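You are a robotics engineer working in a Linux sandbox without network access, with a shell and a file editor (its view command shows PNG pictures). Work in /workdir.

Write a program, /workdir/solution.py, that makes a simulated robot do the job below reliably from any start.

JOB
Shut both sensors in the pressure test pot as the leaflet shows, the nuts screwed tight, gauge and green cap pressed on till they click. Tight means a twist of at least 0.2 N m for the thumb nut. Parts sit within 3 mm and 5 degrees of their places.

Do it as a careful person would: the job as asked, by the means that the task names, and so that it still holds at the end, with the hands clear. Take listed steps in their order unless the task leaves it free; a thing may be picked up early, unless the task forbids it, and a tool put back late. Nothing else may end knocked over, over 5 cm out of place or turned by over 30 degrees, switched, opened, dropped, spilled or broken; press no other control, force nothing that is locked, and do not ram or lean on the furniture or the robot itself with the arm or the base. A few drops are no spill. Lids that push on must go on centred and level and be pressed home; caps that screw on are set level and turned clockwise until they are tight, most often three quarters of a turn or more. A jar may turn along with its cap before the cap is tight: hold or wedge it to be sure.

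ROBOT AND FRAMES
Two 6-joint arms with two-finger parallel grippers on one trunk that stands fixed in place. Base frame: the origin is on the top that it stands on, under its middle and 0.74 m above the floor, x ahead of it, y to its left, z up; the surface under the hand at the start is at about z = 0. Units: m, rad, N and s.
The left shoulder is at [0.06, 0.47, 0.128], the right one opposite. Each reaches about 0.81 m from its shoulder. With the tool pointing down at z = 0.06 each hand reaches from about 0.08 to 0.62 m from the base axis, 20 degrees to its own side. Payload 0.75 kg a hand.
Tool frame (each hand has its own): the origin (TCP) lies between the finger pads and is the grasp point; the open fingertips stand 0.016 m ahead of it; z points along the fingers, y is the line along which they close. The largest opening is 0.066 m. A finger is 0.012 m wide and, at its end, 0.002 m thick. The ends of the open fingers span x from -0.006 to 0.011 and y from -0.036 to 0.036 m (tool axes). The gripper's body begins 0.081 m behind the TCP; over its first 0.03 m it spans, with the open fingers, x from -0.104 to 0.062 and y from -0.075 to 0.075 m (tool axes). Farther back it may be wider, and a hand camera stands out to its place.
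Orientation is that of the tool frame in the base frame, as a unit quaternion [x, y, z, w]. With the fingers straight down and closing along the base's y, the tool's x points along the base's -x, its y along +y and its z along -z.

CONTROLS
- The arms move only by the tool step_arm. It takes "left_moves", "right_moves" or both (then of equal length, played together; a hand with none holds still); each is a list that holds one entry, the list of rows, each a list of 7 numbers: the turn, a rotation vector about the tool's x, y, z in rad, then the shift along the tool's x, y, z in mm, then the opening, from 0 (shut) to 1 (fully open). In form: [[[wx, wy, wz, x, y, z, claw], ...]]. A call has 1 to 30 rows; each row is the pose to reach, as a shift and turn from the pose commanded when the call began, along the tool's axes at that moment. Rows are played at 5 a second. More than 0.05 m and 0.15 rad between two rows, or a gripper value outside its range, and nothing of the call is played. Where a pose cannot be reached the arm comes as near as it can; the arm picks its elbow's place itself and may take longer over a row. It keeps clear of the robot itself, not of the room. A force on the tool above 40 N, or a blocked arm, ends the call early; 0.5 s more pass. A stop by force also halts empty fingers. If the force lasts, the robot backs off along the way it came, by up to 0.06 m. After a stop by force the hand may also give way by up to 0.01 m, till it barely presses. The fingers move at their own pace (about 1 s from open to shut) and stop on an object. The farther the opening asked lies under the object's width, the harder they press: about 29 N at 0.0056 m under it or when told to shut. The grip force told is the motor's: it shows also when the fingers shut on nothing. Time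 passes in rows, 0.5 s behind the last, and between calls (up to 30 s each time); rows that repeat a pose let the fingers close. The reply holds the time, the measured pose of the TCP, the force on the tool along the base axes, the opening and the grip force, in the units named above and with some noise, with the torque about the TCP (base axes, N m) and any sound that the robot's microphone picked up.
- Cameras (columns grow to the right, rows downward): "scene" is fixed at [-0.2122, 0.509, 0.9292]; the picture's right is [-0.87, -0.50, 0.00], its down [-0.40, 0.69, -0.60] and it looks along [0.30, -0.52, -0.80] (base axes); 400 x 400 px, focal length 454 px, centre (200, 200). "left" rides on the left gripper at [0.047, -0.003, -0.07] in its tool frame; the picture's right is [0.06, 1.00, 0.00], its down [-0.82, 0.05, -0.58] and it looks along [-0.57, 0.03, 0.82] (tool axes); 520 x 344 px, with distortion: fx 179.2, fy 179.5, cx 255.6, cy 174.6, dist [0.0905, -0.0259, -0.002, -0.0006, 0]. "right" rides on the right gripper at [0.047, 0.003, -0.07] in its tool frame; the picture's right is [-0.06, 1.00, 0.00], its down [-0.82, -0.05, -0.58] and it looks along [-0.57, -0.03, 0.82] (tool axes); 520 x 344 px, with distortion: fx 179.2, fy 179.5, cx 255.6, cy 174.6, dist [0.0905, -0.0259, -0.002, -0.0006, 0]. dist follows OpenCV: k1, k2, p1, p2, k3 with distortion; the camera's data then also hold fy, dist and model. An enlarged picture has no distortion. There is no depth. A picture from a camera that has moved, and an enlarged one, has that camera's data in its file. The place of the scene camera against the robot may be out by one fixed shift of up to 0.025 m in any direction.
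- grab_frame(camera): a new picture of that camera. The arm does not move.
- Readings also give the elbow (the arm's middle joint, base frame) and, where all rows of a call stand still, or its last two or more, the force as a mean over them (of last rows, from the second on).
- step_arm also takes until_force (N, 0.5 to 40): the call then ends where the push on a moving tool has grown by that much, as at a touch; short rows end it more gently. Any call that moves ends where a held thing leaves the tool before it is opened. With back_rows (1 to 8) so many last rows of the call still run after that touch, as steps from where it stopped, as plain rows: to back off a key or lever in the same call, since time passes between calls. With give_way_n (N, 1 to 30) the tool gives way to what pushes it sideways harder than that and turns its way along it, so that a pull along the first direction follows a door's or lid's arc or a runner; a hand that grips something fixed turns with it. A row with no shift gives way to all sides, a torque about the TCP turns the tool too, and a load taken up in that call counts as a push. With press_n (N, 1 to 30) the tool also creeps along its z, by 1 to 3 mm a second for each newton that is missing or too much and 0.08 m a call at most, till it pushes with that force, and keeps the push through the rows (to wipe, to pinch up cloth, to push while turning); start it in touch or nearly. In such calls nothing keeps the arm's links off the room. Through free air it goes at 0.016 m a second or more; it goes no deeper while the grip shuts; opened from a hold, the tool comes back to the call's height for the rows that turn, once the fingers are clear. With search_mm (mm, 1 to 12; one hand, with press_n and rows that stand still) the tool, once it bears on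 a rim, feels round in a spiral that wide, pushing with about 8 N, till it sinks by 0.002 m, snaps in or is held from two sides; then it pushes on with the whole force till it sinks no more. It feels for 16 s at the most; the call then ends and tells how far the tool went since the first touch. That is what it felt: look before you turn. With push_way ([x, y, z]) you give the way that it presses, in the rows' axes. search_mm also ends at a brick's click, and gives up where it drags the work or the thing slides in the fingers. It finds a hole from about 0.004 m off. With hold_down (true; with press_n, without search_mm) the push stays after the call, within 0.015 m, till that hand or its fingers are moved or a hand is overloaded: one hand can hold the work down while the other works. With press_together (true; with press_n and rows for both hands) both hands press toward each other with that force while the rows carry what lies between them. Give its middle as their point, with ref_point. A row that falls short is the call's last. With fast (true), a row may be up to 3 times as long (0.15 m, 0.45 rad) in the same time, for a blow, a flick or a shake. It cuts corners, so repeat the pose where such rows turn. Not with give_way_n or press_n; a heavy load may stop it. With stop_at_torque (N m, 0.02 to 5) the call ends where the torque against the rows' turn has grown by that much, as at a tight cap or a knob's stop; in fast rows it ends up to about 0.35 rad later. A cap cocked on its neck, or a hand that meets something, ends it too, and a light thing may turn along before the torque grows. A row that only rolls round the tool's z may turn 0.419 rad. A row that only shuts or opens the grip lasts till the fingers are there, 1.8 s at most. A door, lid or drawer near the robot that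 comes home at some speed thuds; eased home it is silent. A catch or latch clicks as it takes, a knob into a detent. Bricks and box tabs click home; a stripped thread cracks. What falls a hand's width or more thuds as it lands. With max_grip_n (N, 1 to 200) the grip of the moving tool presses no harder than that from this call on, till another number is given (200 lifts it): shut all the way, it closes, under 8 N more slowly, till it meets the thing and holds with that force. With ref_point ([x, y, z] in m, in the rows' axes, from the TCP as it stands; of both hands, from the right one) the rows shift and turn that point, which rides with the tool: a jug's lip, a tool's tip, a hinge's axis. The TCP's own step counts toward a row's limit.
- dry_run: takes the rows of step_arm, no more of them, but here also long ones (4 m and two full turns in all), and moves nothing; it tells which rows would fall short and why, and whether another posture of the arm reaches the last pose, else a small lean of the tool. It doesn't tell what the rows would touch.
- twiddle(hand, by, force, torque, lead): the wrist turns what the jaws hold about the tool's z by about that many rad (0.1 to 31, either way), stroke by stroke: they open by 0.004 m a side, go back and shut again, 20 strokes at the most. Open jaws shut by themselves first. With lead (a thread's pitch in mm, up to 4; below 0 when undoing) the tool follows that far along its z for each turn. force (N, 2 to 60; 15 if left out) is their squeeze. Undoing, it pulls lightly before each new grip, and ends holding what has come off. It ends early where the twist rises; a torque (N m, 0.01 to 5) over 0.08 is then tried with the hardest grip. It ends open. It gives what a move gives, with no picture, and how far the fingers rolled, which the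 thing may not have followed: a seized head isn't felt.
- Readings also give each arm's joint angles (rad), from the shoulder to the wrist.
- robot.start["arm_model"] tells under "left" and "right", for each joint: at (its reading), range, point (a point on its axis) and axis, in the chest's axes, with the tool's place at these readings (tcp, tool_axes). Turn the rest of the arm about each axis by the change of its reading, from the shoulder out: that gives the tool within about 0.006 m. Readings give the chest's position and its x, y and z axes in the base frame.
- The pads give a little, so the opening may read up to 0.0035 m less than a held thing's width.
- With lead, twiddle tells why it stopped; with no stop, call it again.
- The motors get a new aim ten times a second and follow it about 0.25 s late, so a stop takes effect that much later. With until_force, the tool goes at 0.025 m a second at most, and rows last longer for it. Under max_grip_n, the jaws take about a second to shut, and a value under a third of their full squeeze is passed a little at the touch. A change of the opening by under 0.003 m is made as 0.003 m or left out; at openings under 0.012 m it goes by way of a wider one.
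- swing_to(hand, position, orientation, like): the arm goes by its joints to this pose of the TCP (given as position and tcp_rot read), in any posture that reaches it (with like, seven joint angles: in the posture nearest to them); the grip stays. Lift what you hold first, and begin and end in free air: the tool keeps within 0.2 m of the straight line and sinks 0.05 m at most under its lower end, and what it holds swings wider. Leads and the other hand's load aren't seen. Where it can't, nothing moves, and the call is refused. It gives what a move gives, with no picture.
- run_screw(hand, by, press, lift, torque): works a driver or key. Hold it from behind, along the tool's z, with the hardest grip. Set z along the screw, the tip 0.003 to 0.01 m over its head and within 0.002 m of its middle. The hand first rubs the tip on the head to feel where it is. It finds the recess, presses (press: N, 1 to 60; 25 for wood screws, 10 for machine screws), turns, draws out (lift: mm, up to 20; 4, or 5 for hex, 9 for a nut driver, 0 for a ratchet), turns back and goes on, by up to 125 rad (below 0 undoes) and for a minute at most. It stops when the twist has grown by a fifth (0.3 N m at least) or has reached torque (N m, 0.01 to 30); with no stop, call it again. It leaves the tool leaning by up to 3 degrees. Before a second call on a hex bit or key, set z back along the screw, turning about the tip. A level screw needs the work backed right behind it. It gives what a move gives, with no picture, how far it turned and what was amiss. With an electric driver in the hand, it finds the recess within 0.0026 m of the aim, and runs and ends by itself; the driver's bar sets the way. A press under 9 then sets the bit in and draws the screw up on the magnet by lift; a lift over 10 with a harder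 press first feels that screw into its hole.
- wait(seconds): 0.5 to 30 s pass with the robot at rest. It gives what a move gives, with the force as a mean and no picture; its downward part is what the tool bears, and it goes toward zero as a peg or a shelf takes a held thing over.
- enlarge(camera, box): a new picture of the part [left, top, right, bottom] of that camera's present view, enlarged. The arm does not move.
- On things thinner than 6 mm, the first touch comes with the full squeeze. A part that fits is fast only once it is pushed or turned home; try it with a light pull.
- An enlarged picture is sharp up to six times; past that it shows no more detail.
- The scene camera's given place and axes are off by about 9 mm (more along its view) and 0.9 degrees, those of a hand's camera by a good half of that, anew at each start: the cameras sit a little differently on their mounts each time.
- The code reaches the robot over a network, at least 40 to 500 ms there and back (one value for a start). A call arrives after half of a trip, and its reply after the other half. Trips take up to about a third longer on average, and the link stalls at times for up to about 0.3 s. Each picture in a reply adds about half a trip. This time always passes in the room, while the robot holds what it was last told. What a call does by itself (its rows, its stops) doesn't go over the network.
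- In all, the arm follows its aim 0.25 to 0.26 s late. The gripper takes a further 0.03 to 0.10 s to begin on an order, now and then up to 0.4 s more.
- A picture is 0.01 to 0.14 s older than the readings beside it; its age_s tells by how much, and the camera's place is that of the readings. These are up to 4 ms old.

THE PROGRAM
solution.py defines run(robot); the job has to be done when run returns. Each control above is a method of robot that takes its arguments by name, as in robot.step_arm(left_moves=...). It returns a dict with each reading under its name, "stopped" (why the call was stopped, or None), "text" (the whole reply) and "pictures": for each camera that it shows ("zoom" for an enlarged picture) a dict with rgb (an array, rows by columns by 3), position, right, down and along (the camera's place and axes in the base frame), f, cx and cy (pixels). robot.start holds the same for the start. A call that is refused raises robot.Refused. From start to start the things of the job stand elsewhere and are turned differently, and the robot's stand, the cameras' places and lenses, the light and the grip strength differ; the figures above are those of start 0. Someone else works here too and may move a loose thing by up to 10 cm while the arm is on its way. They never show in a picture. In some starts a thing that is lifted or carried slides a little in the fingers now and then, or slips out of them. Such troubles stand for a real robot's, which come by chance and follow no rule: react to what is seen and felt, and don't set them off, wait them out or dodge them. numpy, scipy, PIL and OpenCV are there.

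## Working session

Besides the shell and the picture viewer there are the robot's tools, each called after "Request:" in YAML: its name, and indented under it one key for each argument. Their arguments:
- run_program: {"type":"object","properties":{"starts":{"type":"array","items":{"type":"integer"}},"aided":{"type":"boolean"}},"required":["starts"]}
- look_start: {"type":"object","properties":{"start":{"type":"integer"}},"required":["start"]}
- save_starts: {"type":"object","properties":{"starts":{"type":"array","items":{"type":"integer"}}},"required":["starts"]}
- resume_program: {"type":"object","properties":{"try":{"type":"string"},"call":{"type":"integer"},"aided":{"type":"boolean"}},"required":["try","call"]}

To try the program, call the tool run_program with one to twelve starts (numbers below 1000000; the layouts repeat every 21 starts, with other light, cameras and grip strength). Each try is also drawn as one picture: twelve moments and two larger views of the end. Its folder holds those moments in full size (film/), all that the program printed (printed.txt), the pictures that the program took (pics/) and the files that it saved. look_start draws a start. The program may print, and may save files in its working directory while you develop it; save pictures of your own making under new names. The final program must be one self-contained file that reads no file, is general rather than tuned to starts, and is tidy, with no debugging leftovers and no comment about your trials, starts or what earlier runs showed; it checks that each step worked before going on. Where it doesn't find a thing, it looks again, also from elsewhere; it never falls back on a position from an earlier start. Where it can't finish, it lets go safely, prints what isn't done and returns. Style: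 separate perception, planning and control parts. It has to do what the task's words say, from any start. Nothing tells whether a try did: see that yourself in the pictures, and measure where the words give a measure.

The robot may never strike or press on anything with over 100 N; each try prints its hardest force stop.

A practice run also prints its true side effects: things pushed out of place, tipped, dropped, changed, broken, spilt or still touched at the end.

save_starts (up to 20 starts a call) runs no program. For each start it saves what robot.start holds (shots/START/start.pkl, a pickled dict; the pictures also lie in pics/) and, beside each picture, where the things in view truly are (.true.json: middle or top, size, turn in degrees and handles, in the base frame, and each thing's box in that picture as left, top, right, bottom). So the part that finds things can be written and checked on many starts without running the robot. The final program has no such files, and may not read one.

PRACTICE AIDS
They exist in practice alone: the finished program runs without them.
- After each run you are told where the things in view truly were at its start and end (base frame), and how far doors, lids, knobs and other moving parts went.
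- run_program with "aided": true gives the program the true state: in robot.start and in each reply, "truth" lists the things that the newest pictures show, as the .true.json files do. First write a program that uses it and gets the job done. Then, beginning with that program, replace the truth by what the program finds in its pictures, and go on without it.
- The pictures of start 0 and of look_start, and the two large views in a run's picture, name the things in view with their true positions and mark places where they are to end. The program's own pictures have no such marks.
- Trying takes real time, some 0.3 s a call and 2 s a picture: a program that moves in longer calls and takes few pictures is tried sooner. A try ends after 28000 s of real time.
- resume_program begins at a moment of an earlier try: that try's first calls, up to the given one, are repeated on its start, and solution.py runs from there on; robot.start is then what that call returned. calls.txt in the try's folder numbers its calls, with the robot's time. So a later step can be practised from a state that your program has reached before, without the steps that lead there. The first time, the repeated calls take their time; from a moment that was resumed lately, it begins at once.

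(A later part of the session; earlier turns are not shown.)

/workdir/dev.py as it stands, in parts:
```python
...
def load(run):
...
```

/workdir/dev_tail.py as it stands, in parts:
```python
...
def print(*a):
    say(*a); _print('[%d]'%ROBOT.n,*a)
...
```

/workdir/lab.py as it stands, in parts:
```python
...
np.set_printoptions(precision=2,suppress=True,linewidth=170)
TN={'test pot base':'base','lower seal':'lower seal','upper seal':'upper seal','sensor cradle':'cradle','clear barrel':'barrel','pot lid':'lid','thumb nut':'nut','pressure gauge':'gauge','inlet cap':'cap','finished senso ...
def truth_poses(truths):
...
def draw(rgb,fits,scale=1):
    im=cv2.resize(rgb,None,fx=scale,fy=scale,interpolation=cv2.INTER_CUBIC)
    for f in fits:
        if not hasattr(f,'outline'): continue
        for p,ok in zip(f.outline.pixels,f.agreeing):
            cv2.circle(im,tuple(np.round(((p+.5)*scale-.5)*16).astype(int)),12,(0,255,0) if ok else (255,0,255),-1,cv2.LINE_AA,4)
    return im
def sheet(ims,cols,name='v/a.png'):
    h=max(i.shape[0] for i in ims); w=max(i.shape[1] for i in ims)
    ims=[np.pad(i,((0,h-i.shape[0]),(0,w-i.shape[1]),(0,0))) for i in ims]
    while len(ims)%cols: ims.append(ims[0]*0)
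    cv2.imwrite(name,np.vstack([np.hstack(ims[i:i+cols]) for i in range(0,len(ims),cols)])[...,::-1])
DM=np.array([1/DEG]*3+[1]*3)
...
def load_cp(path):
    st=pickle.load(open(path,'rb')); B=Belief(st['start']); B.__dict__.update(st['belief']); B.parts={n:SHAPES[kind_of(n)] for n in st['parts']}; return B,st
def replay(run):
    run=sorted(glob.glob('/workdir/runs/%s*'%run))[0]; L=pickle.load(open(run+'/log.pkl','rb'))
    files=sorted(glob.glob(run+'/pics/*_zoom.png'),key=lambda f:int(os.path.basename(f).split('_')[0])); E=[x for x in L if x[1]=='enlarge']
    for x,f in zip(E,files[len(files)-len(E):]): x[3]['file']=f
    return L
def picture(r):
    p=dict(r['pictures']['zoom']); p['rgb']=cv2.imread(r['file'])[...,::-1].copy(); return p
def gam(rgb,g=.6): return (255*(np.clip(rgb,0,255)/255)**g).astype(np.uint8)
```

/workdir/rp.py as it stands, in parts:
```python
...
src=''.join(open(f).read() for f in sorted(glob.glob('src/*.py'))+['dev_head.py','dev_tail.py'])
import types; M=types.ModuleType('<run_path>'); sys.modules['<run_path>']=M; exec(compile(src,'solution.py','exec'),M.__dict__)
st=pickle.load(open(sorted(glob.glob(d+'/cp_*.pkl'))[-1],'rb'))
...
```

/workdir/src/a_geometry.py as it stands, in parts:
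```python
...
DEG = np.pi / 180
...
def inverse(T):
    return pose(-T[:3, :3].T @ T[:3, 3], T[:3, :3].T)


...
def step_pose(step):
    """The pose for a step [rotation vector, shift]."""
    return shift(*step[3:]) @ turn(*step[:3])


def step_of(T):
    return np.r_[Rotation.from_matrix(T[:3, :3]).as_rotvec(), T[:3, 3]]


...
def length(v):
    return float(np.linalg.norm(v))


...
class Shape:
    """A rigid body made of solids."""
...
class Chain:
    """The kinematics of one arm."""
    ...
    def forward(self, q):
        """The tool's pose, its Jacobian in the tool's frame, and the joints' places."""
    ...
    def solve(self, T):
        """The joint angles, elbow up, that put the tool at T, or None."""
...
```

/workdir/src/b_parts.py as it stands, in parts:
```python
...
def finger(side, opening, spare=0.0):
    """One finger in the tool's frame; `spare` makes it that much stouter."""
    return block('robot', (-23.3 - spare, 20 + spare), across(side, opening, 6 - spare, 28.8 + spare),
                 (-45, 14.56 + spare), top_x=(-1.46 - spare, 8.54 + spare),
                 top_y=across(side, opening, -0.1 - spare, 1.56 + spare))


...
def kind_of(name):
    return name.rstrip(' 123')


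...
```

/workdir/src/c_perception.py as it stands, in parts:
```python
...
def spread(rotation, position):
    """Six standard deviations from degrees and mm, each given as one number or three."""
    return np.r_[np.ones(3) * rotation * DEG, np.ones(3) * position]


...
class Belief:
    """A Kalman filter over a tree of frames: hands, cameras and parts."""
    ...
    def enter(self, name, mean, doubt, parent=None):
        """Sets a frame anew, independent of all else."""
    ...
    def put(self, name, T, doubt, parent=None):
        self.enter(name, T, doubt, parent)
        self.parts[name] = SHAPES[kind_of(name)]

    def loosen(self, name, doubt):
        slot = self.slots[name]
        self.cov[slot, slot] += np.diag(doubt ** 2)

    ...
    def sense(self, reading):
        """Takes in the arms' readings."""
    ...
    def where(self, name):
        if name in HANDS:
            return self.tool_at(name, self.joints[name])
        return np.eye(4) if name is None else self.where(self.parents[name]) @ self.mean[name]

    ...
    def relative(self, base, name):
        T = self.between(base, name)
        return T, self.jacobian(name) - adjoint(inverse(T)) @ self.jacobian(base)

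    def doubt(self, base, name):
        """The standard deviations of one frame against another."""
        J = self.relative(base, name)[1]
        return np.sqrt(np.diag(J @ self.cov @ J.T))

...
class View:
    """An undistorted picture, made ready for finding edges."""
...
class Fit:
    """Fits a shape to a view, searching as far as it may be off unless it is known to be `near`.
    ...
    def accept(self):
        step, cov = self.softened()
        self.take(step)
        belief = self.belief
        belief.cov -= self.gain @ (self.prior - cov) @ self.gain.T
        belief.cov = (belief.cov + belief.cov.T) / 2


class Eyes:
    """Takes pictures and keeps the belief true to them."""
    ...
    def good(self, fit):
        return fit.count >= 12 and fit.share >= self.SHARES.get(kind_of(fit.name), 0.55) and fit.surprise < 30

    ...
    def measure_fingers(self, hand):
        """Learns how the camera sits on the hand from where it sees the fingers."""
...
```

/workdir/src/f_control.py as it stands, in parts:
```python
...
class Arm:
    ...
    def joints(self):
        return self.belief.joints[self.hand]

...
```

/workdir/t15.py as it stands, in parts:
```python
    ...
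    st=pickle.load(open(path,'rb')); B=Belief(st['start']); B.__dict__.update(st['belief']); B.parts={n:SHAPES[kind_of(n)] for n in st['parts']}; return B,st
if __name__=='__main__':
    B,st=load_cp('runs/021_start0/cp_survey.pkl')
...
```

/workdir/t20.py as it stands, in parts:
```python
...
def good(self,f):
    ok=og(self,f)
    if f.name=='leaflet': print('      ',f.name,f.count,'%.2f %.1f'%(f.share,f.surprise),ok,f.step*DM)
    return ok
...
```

```bash
cd /workdir && cat > t30.py <<'E'
from lab import *
import types; M=types.ModuleType('<run_path>'); M.__dict__.update(globals()); sys.modules['<run_path>']=M
run=sys.argv[1]; hand=sys.argv[2]; last=int(sys.argv[3])
L=replay(run); st=pickle.load(open(sorted(glob.glob('runs/%s*/cp_*.pkl'%run))[-1],'rb'))['start']
for n,k,kw,r in L[:last]:
    for t in r.get('truth') or []:
        if t['name']=='lower seal': print(n,t['centre'],end='; ')
print()
P=truth_poses([st.get('truth')]+[r.get('truth') for n,k,kw,r in L if n<=21])
class R: pass
means=None
for it in range(3):
    B=Belief(st); rb=R(); rb.start=st; E=Eyes(rb,B)
    if means:
        for k in means: B.mean[k]=means[k]
    for n,T in P.items():
        if n!='holder': B.put(n,T,spread((0.1,0.1,1),(0.5,0.5,0.5)))
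    for n,kind,kw,r in L[:last]:
        if kind!='enlarge': B.sense(r); continue
        cam=kw['camera']
        if cam!=hand: continue
        if n<5:
            rb.enlarge=lambda **k: {'pictures':{'zoom':picture(r)}}; E.measure_fingers(cam)
            out='fingers'
        else:
            v=View(B,cam,picture(r)); out=''
            if n>30: B.loosen('lower seal',spread((0,0,0),(5,5,0)))
            for p in ['upper seal','lid','cradle','barrel','base','lower seal','gauge']:
                f=Fit(B,v,p)
                if f.count>12: out+=' %s%s:%.2f/%.0f'%('' if E.good(f) else '!',p[:5],f.share,f.surprise)
                if E.good(f): f.accept()
        if it in(0,2): print(n,B.mean[hand+' joints']/DEG,step_of(inverse(B.mounts[hand])@B.mean[hand+' camera'])*DM,out)
    means={k:B.mean[k] for k in (hand+' joints',hand+' camera')}
E
python3 t30.py 038_start1 left 92
```

```text
1 [0.053, 0.201, 0.012]; 2 [0.053, 0.201, 0.012]; 3 [0.053, 0.201, 0.012]; 4 [0.053, 0.201, 0.012]; 5 [0.053, 0.201, 0.012]; 6 [0.053, 0.201, 0.012]; 7 [0.053, 0.201, 0.012]; 8 [0.053, 0.201, 0.012]; 9 [0.053, 0.201, 0.012]; 10 [0.053, 0.201, 0.012]; 11 [0.053, 0.201, 0.012]; 12 [0.053, 0.201, 0.012]; 13 [0.053, 0.201, 0.012]; 14 [0.053, 0.201, 0.012]; 15 [0.053, 0.201, 0.012]; 16 [0.053, 0.201, 0.012]; 17 [0.053, 0.201, 0.012]; 18 [0.053, 0.201, 0.012]; 19 [0.053, 0.201, 0.012]; 20 [0.053, 0.201, 0.012]; 21 [0.053, 0.201, 0.012]; 22 [0.053, 0.201, 0.012]; 23 [0.053, 0.201, 0.012]; 24 [0.053, 0.201, 0.012]; 25 [0.053, 0.201, 0.012]; 26 [0.053, 0.201, 0.012]; 27 [0.053, 0.201, 0.012]; 28 [0.053, 0.201, 0.012]; 29 [0.053, 0.201, 0.012]; 30 [0.053, 0.199, 0.012]; 31 [0.053, 0.196, 0.012]; 32 [0.053, 0.195, 0.012]; 33 [0.054, 0.192, 0.012]; 34 [0.054, 0.193, 0.012]; 35 [0.053, 0.193, 0.012];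 36 [0.053, 0.194, 0.012]; 37 [0.053, 0.194, 0.012]; 38 [0.055, 0.195, 0.012]; 39 [0.055, 0.195, 0.012]; 40 [0.055, 0.195, 0.012]; 41 [0.055, 0.195, 0.012]; 42 [0.055, 0.195, 0.012]; 43 [0.055, 0.195, 0.012]; 44 [0.055, 0.195, 0.012]; 45 [0.055, 0.195, 0.012]; 46 [0.055, 0.195, 0.012]; 47 [0.055, 0.195, 0.012]; 48 [0.055, 0.195, 0.012]; 49 [0.055, 0.195, 0.012]; 50 [0.055, 0.195, 0.012]; 51 [0.055, 0.195, 0.012]; 52 [0.055, 0.195, 0.012]; 53 [0.055, 0.195, 0.012]; 54 [0.055, 0.195, 0.012]; 55 [0.055, 0.195, 0.012]; 56 [0.055, 0.195, 0.012]; 57 [0.055, 0.195, 0.012]; 58 [0.055, 0.195, 0.012]; 59 [0.055, 0.195, 0.012]; 60 [0.055, 0.195, 0.012]; 61 [0.055, 0.195, 0.012]; 62 [0.055, 0.195, 0.012]; 63 [0.055, 0.195, 0.012]; 64 [0.055, 0.195, 0.012]; 65 [0.055, 0.195, 0.012]; 66 [0.055, 0.195, 0.012]; 67 [0.055, 0.195, 0.012]; 68 [0.055, 0.195, 0.012]; 69 [0.055, 0.195, 0.012]; 70 [0.055, 0.195, 0.012]; 71 [0.055, 0.195, 0.012]; 72 [0.055, 0.195, 0.012]; 73 [0.055, 0.195, 0.012]; 74 [0.055, 0.195, 0.012]; 75 [0.055, 0.195, 0.012]; 76 [0.055, 0.195, 0.012]; 77 [0.055, 0.195, 0.012]; 78 [0.055, 0.195, 0.012]; 79 [0.055, 0.195, 0.012]; 80 [0.055, 0.195, 0.012]; 81 [0.055, 0.195, 0.012]; 82 [0.055, 0.195, 0.012]; 83 [0.055, 0.195, 0.012]; 84 [0.056, 0.194, 0.012]; 85 [0.055, 0.194, 0.012]; 86 [0.055, 0.193, 0.012]; 87 [0.056, 0.192, 0.012]; 88 [0.056, 0.192, 0.012]; 89 [0.056, 0.192, 0.012]; 90 [0.056, 0.192, 0.012]; 91 [0.056, 0.192, 0.012]; 92 [0.056, 0.192, 0.012]; 
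2 [ 0. -0. -0.  0. -0. -0.  0. -0. -0.  0.  0.  0.] [-0.46  0.92 -0.87 -9.91  0.35  3.26] fingers
6 [ 0.6  -0.15 -2.03 -0.89  1.   -1.99 -0.   -0.   -0.04  0.   -0.   -0.  ] [-0.46  0.92 -0.87 -9.91  0.35  3.25]  upper:0.96/1 lid:0.68/1 cradl:0.97/2 barre:0.85/1 base:0.62/2 lower:1.00/1
8 [ 0.3  -0.15 -2.   -0.79  0.88 -2.29  0.    0.01 -0.06  0.08 -0.03 -0.  ] [-0.41  0.94 -0.86 -9.94  0.44  3.21]  !upper:0.12/2 !lid:0.15/1 cradl:0.83/4 !barre:0.08/0 !base:0.36/20 !lower:0.29/2 !gauge:0.30/1
10 [ 0.89 -0.21 -1.89 -1.    0.5  -1.54  0.   -0.41  0.18  0.01  0.27  0.  ] [-0.29  0.84 -0.88 -9.79  0.65  3.04]  upper:1.00/6 cradl:0.98/16 barre:0.81/2 base:0.48/1 lower:1.00/1
12 [ 0.57 -0.66 -2.53 -0.89  0.53 -1.95  0.    0.3   1.16 -0.06  1.02  0.  ] [-0.28  0.87 -0.86 -9.83  0.69  2.97]  upper:1.00/16 lid:0.82/4 base:0.54/3
25 [ 0.57 -0.66 -2.53 -0.89  0.53 -1.95  0.    0.3   1.16 -0.06  1.02  0.  ] [-0.28  0.87 -0.86 -9.83  0.69  2.97]  !lower:0.10/2
28 [ 0.57 -0.66 -2.53 -0.89  0.53 -1.95  0.    0.3   1.16 -0.06  1.02  0.  ] [-0.28  0.87 -0.86 -9.83  0.69  2.97]  !lower:0.07/1
43 [ 0.46 -0.52 -2.3  -0.89  0.63 -2.02  0.    0.24  0.73 -0.09  0.86 -0.  ] [-0.24  0.81 -0.87 -9.74  0.77  2.89]  upper:0.84/2 lid:0.78/9 cradl:0.86/7 barre:0.89/0 !base:0.09/0 lower:0.91/2
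45 [ 0.54 -0.67 -2.07 -0.93  0.5  -1.88  0.    0.26  0.65 -0.14  0.85  0.  ] [-0.22  0.8  -0.87 -9.71  0.81  2.84]  upper:0.74/6 lid:0.82/6 cradl:1.00/3 barre:0.95/2 base:0.68/3 lower:1.00/0
47 [ 0.71 -0.66 -1.95 -1.08  0.34 -1.65 -0.    0.15  0.68 -0.18  0.86 -0.  ] [-0.21  0.7  -0.9  -9.56  0.85  2.77]  upper:0.85/1 lid:0.90/11 cradl:0.98/13 base:0.68/5 lower:0.90/0
52 [ 0.85 -0.48 -1.7  -1.23  0.37 -1.47 -0.    0.06  0.25 -0.17  1.07 -0.  ] [-0.2   0.58 -0.95 -9.38  0.87  2.7 ]  lower:0.87/26
57 [ 0.82 -0.33 -1.78 -1.24  0.43 -1.51 -0.   -0.06  0.24 -0.2   1.04 -0.  ] [-0.19  0.56 -0.95 -9.33  0.9   2.68]  upper:0.84/1 lid:0.82/10 cradl:0.84/2 barre:0.94/0 !base:0.12/0 lower:0.91/1 gauge:0.55/0
59 [ 0.83 -0.39 -1.7  -1.24  0.39 -1.48 -0.   -0.05  0.23 -0.23  1.   -0.  ] [-0.18  0.54 -0.95 -9.31  0.92  2.65]  upper:0.78/3 lid:0.85/3 cradl:1.00/2 barre:0.96/1 base:0.66/1 lower:1.00/0
61 [ 0.89 -0.4  -1.66 -1.3   0.32 -1.38 -0.   -0.08  0.26 -0.25  0.96 -0.  ] [-0.18  0.51 -0.96 -9.25  0.94  2.6 ]  upper:0.87/1 lid:0.90/6 cradl:0.97/6 base:0.67/2 lower:0.90/0
66 [ 0.93 -0.36 -1.6  -1.34  0.33 -1.33 -0.   -0.1   0.15 -0.24  1.02 -0.  ] [-0.18  0.47 -0.97 -9.2   0.94  2.59]  lower:0.89/6
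71 [ 0.91 -0.26 -1.67 -1.34  0.37 -1.36 -0.   -0.18  0.16 -0.28  1.02 -0.  ] [-0.17  0.46 -0.98 -9.16  0.96  2.57]  upper:0.84/2 lid:0.81/9 cradl:0.79/1 barre:1.00/0 !base:0.12/0 lower:0.93/1 gauge:0.50/0
73 [ 0.92 -0.3  -1.63 -1.35  0.35 -1.34 -0.   -0.18  0.18 -0.29  0.96 -0.  ] [-0.16  0.45 -0.98 -9.14  0.97  2.55]  upper:0.78/3 lid:0.80/4 cradl:0.98/4 barre:0.92/1 base:0.67/0 lower:1.00/0
78 [ 0.94 -0.27 -1.59 -1.37  0.36 -1.32 -0.   -0.2   0.1  -0.29  1.01 -0.  ] [-0.17  0.43 -0.98 -9.11  0.96  2.54]  lower:0.91/6
81 [ 0.95 -0.27 -1.61 -1.38  0.35 -1.31 -0.   -0.19  0.14 -0.29  0.97 -0.  ] [-0.17  0.42 -0.99 -9.1   0.98  2.52]  lower:0.83/2
2 [ 0.94 -0.26 -1.49 -1.38  0.37 -1.32 -0.   -0.23 -0.03 -0.51  1.41 -0.  ] [-0.47  0.94 -0.88 -9.94  0.33  3.29] fingers
6 [ 0.59 -0.03 -2.06 -0.89  1.01 -2.02 -0.   -0.23 -0.04 -0.51  1.41 -0.  ] [-0.47  0.94 -0.88 -9.93  0.33  3.29]  upper:0.96/0 lid:0.68/1 cradl:0.97/2 barre:0.85/0 base:0.62/2 lower:1.00/1
8 [ 0.23  0.02 -2.04 -0.68  0.9  -2.35 -0.   -0.26 -0.09 -0.49  1.37 -0.  ] [ -0.42   1.    -0.86 -10.02   0.38   3.3 ]  !upper:0.12/2 !lid:0.14/2 cradl:0.81/5 !barre:0.06/0 !base:0.25/13 !lower:0.19/2 !gauge:0.30/1
10 [ 0.82 -0.08 -1.84 -0.9   0.56 -1.6  -0.   -0.61  0.05 -0.54  1.55 -0.  ] [-0.33  0.92 -0.87 -9.9   0.55  3.16]  upper:1.00/3 cradl:0.98/13 barre:0.78/2 base:0.49/1 lower:1.00/1
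12 [ 0.54 -0.52 -2.41 -0.82  0.59 -1.98 -0.    0.15  0.91 -0.61  2.14 -0.  ] [-0.32  0.94 -0.86 -9.92  0.58  3.11]  upper:1.00/12 lid:0.81/6 base:0.53/3
25 [ 0.54 -0.52 -2.41 -0.82  0.59 -1.98 -0.    0.15  0.91 -0.61  2.14 -0.  ] [-0.32  0.94 -0.86 -9.92  0.58  3.11]  !lower:0.10/1
28 [ 0.54 -0.52 -2.41 -0.82  0.59 -1.98 -0.    0.15  0.91 -0.61  2.14 -0.  ] [-0.32  0.94 -0.86 -9.92  0.58  3.11]  !lower:0.06/1
43 [ 0.44 -0.45 -2.07 -0.83  0.68 -2.03 -0.    0.15  0.37 -0.64  1.78 -0.  ] [-0.27  0.88 -0.87 -9.83  0.68  3.  ]  upper:0.84/4 lid:0.74/9 cradl:0.85/8 barre:0.83/1 !base:0.09/0 lower:0.91/2
45 [ 0.52 -0.61 -1.83 -0.88  0.55 -1.9  -0.    0.18  0.28 -0.67  1.73 -0.  ] [-0.26  0.87 -0.87 -9.8   0.71  2.96]  upper:0.74/7 lid:0.82/5 cradl:1.00/3 barre:0.95/2 base:0.68/3 lower:1.00/0
47 [ 0.67 -0.61 -1.71 -1.03  0.4  -1.68 -0.    0.09  0.31 -0.69  1.72 -0.  ] [-0.26  0.76 -0.9  -9.64  0.74  2.87]  upper:0.85/0 lid:0.90/12 cradl:0.98/13 base:0.68/6 lower:0.90/0
52 [ 0.83 -0.46 -1.46 -1.2   0.42 -1.48 -0.    0.01 -0.11 -0.66  1.9  -0.  ] [-0.23  0.63 -0.94 -9.45  0.8   2.78]  lower:0.86/27
57 [ 0.8  -0.3  -1.54 -1.21  0.48 -1.51 -0.   -0.1  -0.13 -0.69  1.83 -0.  ] [-0.21  0.6  -0.95 -9.4   0.83  2.75]  upper:0.82/0 lid:0.82/10 cradl:0.84/2 barre:0.94/0 !base:0.12/0 lower:0.91/2 gauge:0.55/0
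59 [ 0.81 -0.37 -1.46 -1.21  0.44 -1.49 -0.   -0.09 -0.14 -0.71  1.76 -0.  ] [-0.21  0.59 -0.95 -9.38  0.85  2.72]  upper:0.78/4 lid:0.85/3 cradl:1.00/2 barre:0.96/1 base:0.67/1 lower:1.00/0
61 [ 0.87 -0.38 -1.43 -1.27  0.37 -1.4  -0.   -0.12 -0.1  -0.71  1.71 -0.  ] [-0.21  0.55 -0.96 -9.32  0.86  2.67]  upper:0.87/1 lid:0.90/7 cradl:0.95/6 base:0.67/2 lower:0.90/0
66 [ 0.91 -0.34 -1.37 -1.31  0.38 -1.35 -0.   -0.13 -0.2  -0.7   1.76 -0.  ] [-0.21  0.51 -0.97 -9.26  0.88  2.64]  lower:0.88/7
71 [ 0.89 -0.25 -1.43 -1.32  0.42 -1.37 -0.   -0.21 -0.19 -0.74  1.73 -0.  ] [-0.19  0.49 -0.98 -9.23  0.9   2.62]  upper:0.82/1 lid:0.81/9 cradl:0.79/1 barre:0.94/0 !base:0.12/0 lower:0.93/1 gauge:0.53/0
73 [ 0.9  -0.29 -1.4  -1.32  0.4  -1.36 -0.   -0.21 -0.18 -0.75  1.67 -0.  ] [-0.19  0.49 -0.98 -9.21  0.91  2.6 ]  upper:0.78/3 lid:0.79/4 cradl:0.98/4 barre:0.92/0 base:0.67/0 lower:1.00/0
78 [ 0.92 -0.26 -1.36 -1.35  0.41 -1.33 -0.   -0.22 -0.25 -0.74  1.71 -0.  ] [-0.19  0.47 -0.98 -9.18  0.91  2.59]  lower:0.90/6
81 [ 0.93 -0.27 -1.39 -1.36  0.4  -1.32 -0.   -0.22 -0.19 -0.75  1.65 -0.  ] [-0.19  0.45 -0.99 -9.16  0.93  2.56]  lower:0.83/3
```

```bash
cd /workdir && cat > t31.py <<'E'
# free camera poses per view against truth, then test error models
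from lab import *
import types; M=types.ModuleType('<run_path>'); M.__dict__.update(globals()); sys.modules['<run_path>']=M
from scipy.optimize import least_squares
def collect(run,hand,last=10**9):
    L=replay(run); cps=sorted(glob.glob('runs/%s*/cp_*.pkl'%run)); S=pickle.load(open(cps[-1],'rb')); st=S['start']
    B,_=load_cp(cps[-1]); means={k:B.mean[k] for k in (hand+' joints',hand+' camera')}
    P=truth_poses([st.get('truth')]+[r.get('truth') for n,k,kw,r in L if n<=21]); out=[]; held=None
    B0=Belief(st)
    for n,kind,kw,r in L[:last]:
        if kind!='enlarge': B0.sense(r); continue
        if kw['camera']!=hand or n<5: continue
        if kw['box'][2]-kw['box'][0]<500 : continue
        best=None
        for slack in (spread(1.2,3),spread(.6,2),spread(2.5,5)):
          for first in ('upper seal','lid','cradle','lower seal','base'):
            B=Belief(st); B.mean.update(means); B.joints=dict(B0.joints); B.openings=dict(B0.openings); B.cov*=1e-6; E=Eyes(type('R',(),{'start':st}),B)
            v=View(B,hand,picture(r)); B.enter(hand,np.eye(4),slack)
            Q=truth_poses([r.get('truth')]); 
            for p,T in P.items():
                if p=='holder': continue
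                if p in Q and kind_of(p)==p and length(Q[p][:3,3]-T[:3,3])>1.5: T=Q[p] if p=='lower seal' and Q[p][2,3]<12 else None
                if T is not None: B.put(p,T,spread((0.1,0.1,.5),(0.3,0.3,0.3)))
            score=0
            for p in [first]+[x for x in ['upper seal','lid','cradle','lower seal','barrel','base','gauge','nut 1','nut 2','nut 3'] if x!=first]:
                if p not in B.parts: continue
                f=Fit(B,v,p)
                if E.good(f): f.accept(); score+=f.count*f.share
            if best is None or score>best[0]*1.02: best=(score,B.where(hand+' camera'),B.joints[hand].copy(),B.relative(None,hand+' camera')[1]@B.cov@B.relative(None,hand+' camera')[1].T)
        out.append((n,)+best)
    return B0,out
if __name__=='__main__':
    run,hand=sys.argv[1:3]; B0,out=collect(run,hand,int(sys.argv[3]))
    pickle.dump((B0.chains[hand].__dict__,B0.mounts[hand],out),open('v/poses_%s_%s.pkl'%(run,hand),'wb'))
    for n,s,T,q,C in out: print(n,int(s),q,step_of(inverse(B0.chains[hand].forward(q)[0]@B0.mounts[hand])@T)*DM,np.sqrt(np.diag(C))*DM)
E
time python3 t31.py 038_start1 left 92
```

```text
6 457 [ 1.21 -0.53  1.98  0.    1.69 -0.01] [-1.72  0.05  1.6  -7.24  6.42 -4.82] [0.05 0.09 0.06 0.62 0.48 0.29]
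8 444 [ 0.59 -0.41  2.03  0.24  1.5  -1.26] [ 0.76  0.12  1.96 -3.42  6.2  -5.75] [0.06 0.07 0.07 0.51 0.48 0.32]
10 281 [ 1.31 -0.28  1.82  0.14  1.71  0.86] [-2.26 -1.15  0.52 -9.89  2.37 -6.21] [0.13 0.13 0.08 0.86 0.84 0.33]
12 341 [ 1.25 -0.2   1.78  0.04  1.29 -0.01] [-1.63 -0.57  2.02 -7.07  6.04 -3.18] [0.11 0.1  0.1  0.79 0.89 0.45]
43 189 [ 1.74 -0.3   2.09  0.03  1.64 -0.02] [-1.6   0.2   1.63 -7.06  8.65 -3.59] [0.09 0.13 0.08 0.65 0.55 0.49]
45 430 [ 1.45 -0.11  1.87  0.15  1.61  0.49] [-2.19 -0.61  1.13 -9.56  3.99 -4.68] [0.08 0.09 0.05 0.48 0.5  0.28]
47 383 [1.54 0.07 1.66 0.23 1.56 1.07] [ -2.41  -1.53   0.53 -10.67  -0.59  -5.22] [0.09 0.09 0.05 0.55 0.62 0.32]
57 211 [ 1.75 -0.32  2.07  0.03  1.64 -0.01] [-1.6   0.18  1.6  -6.97  8.66 -3.72] [0.07 0.13 0.07 0.63 0.53 0.51]
59 433 [ 1.45 -0.12  1.88  0.15  1.61  0.49] [-2.18 -0.64  1.14 -9.43  4.14 -4.41] [0.08 0.09 0.05 0.47 0.51 0.28]
61 383 [1.54 0.07 1.65 0.23 1.55 1.06] [ -2.46  -1.51   0.55 -10.53  -0.84  -5.25] [0.09 0.09 0.05 0.55 0.62 0.32]
71 210 [ 1.75 -0.32  2.07  0.03  1.64 -0.02] [-1.57  0.11  1.59 -6.59  8.93 -3.86] [0.07 0.12 0.07 0.62 0.51 0.5 ]
73 429 [ 1.45 -0.13  1.89  0.14  1.6   0.49] [-2.18 -0.64  1.16 -9.49  4.27 -4.71] [0.08 0.08 0.05 0.47 0.51 0.28]
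real	0m21.069s
user	0m20.755s
sys	0m0.202s
```

```bash
cd /workdir && cat > t32.py <<'E'
from lab import *
from scipy.optimize import least_squares
for f in sys.argv[1:]:
    cd,mount,out=pickle.load(open(f,'rb')); ch=Chain.__new__(Chain); ch.__dict__.update(cd)
    def model(x,q,kind):
        T,J,_=ch.forward(q); lev=-T[2,:3]@J[3:]/400
        d=x[:6]*DEG
        if kind>=1: d=d+x[12:18]*DEG*lev
        if kind>=2: d=d+x[18:24]*DEG*(q-ch.home)
        return ch.forward(q+d)[0]@mount@step_pose(x[6:12]/DM)
    for kind in (0,1,2):
        def res(x):
            r=[np.linalg.solve(np.linalg.cholesky(C+np.diag(spread(.03,.2)**2)),step_of(inverse(model(x,q,kind))@T)) for n,s,T,q,C in out]
            return np.r_[np.concatenate(r),x[:6]/3,x[6:9]/.7,x[9:12]/6,x[12:18]/1.0,x[18:]/.5]
        x=least_squares(res,np.zeros(24),loss='soft_l1').x
        print(kind,'cost %.1f'%(res(x)**2).sum(),x[:6],x[6:12],x[12:18],x[18:])
        if kind<2:
            for n,s,T,q,C in out: print('    ',n,step_of(inverse(model(x,q,kind))@T)*DM)
E
python3 t32.py v/poses_038_start1_left.pkl
```

```text
0 cost 233.3 [ 1.11  0.15 -0.22 -1.49 -1.44 -0.13] [-0.13 -0.57 -0.26 -6.28  4.18 -7.23] [0. 0. 0. 0. 0. 0.] [0. 0. 0. 0. 0. 0.]
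     6 [-0.    0.11  0.17 -0.96 -0.42 -0.45]
     8 [-0.01  0.09  0.14 -0.91 -0.06  0.07]
     10 [-0.05  0.13 -0.01 -0.34 -1.22 -0.95]
     12 [ 0.02  0.1   0.35  1.54 -0.38  0.78]
     43 [ 0.09  0.03 -0.02 -0.21  1.88  0.81]
     45 [-0.01  0.01 -0.02 -0.15 -0.33 -0.27]
     47 [-0.28  0.14  0.02 -0.71 -1.44  0.65]
     57 [ 0.08  0.02 -0.03 -0.12  1.88  0.68]
     59 [-0.    0.   -0.01 -0.06 -0.22  0.02]
     61 [-0.33  0.16  0.03 -0.57 -1.66  0.58]
     71 [ 0.11 -0.04 -0.04  0.28  2.14  0.55]
     73 [-0.01  0.02  0.   -0.16 -0.13 -0.26]
1 cost 204.7 [ 1.1   0.3  -0.18 -1.44 -1.44 -0.15] [-0.12 -0.51 -0.23 -6.26  4.22 -7.18] [-0.   -0.23 -0.03  0.06  0.54 -0.  ] [0. 0. 0. 0. 0. 0.]
     6 [-0.06  0.1   0.16 -0.93 -0.45 -0.68]
     8 [ 0.01  0.06  0.13 -0.92 -0.03 -0.08]
     10 [-0.08  0.11 -0.03 -0.3  -1.24 -1.06]
     12 [-0.01  0.07  0.34  1.54 -0.41  1.16]
     43 [ 0.1   0.02 -0.03 -0.18  1.79  0.46]
     45 [ 0.    0.01 -0.02 -0.12 -0.38 -0.39]
     47 [-0.29  0.16  0.03 -0.8  -1.56  0.87]
     57 [ 0.1   0.01 -0.04 -0.1   1.79  0.35]
     59 [ 0.01  0.   -0.01 -0.03 -0.27 -0.1 ]
     61 [-0.35  0.18  0.04 -0.67 -1.78  0.81]
     71 [ 0.13 -0.05 -0.05  0.31  2.06  0.21]
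     73 [ 0.    0.02  0.   -0.13 -0.17 -0.38]
2 cost 180.3 [ 1.11  0.77 -0.29 -1.48 -1.2  -0.06] [-0.15 -0.57 -0.27 -6.15  3.82 -6.99] [ 0.   -0.5   0.26  0.04  0.56  0.  ] [ 0.02  0.18 -0.16 -0.03  0.23  0.08]
```

```bash
cd /workdir && cat > t33.py <<'E'
from lab import *
import types; M=types.ModuleType('<run_path>'); M.__dict__.update(globals()); sys.modules['<run_path>']=M
ims=[]
for run in sys.argv[1:]:
    L=replay(run); st=pickle.load(open(sorted(glob.glob('runs/%s*/cp_*.pkl'%run))[-1],'rb'))['start']
    B=Belief(st)
    for n,kind,kw,r in L[:4]:
        if kind!='enlarge': B.sense(r); continue
        hand=kw['camera']; o=B.openings[hand]; shape=Shape(finger(1,o),finger(-1,o)); p=picture(r); v=View(B,hand,p)
        for _ in range(2):
            f=Fit(B,v,hand,shape); print(run,hand,o,f.count,'%.2f %.1f'%(f.share,f.surprise),end=' | ')
            if f.share>.35: f.accept()
        print(step_of(inverse(B.mounts[hand])@B.mean[hand+' camera'])*DM,B.doubt(hand,hand+' camera')*DM, st['pictures'][hand]['f'])
        ims.append(draw(gam(p['rgb']),[f],1.5))
sheet(ims,2)
E
python3 t33.py 038_start1 038_start0 038_start3
```

```text
038_start1 left 66.0 149 0.89 6.6 | 038_start1 left 66.0 148 0.89 0.0 | [-0.46  0.92 -0.87 -9.91  0.35  3.26] [0.08 0.09 0.06 0.15 0.19 0.27] 179.2
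038_start1 right 66.0 143 0.98 1.4 | 038_start1 right 66.0 143 0.98 0.0 | [ 0.   -0.42  0.27 -4.55 -3.24  1.17] [0.08 0.1  0.06 0.17 0.14 0.16] 179.2
038_start0 left 66.0 142 0.96 1.3 | 038_start0 left 66.0 142 0.96 0.0 | [ 0.17  0.04  0.22 -6.07 -1.5   1.69] [0.08 0.09 0.06 0.16 0.14 0.16] 179.2
038_start0 right 66.0 147 0.99 1.8 | 038_start0 right 66.0 147 0.99 0.0 | [ 0.14 -0.07 -0.51  3.82  1.16 -5.19] [0.08 0.09 0.06 0.15 0.15 0.19] 179.2
038_start3 left 65.9 152 0.95 1.4 | 038_start3 left 65.9 152 0.95 0.0 | [ 0.02  0.44 -0.24 -0.21  3.88  4.17] [0.08 0.08 0.06 0.14 0.14 0.16] 179.2
038_start3 right 65.9 148 1.00 0.9 | 038_start3 right 65.9 148 1.00 0.0 | [ 0.43 -0.27 -0.36 -0.69  0.33  1.74] [0.08 0.09 0.06 0.15 0.14 0.16] 179.2
```

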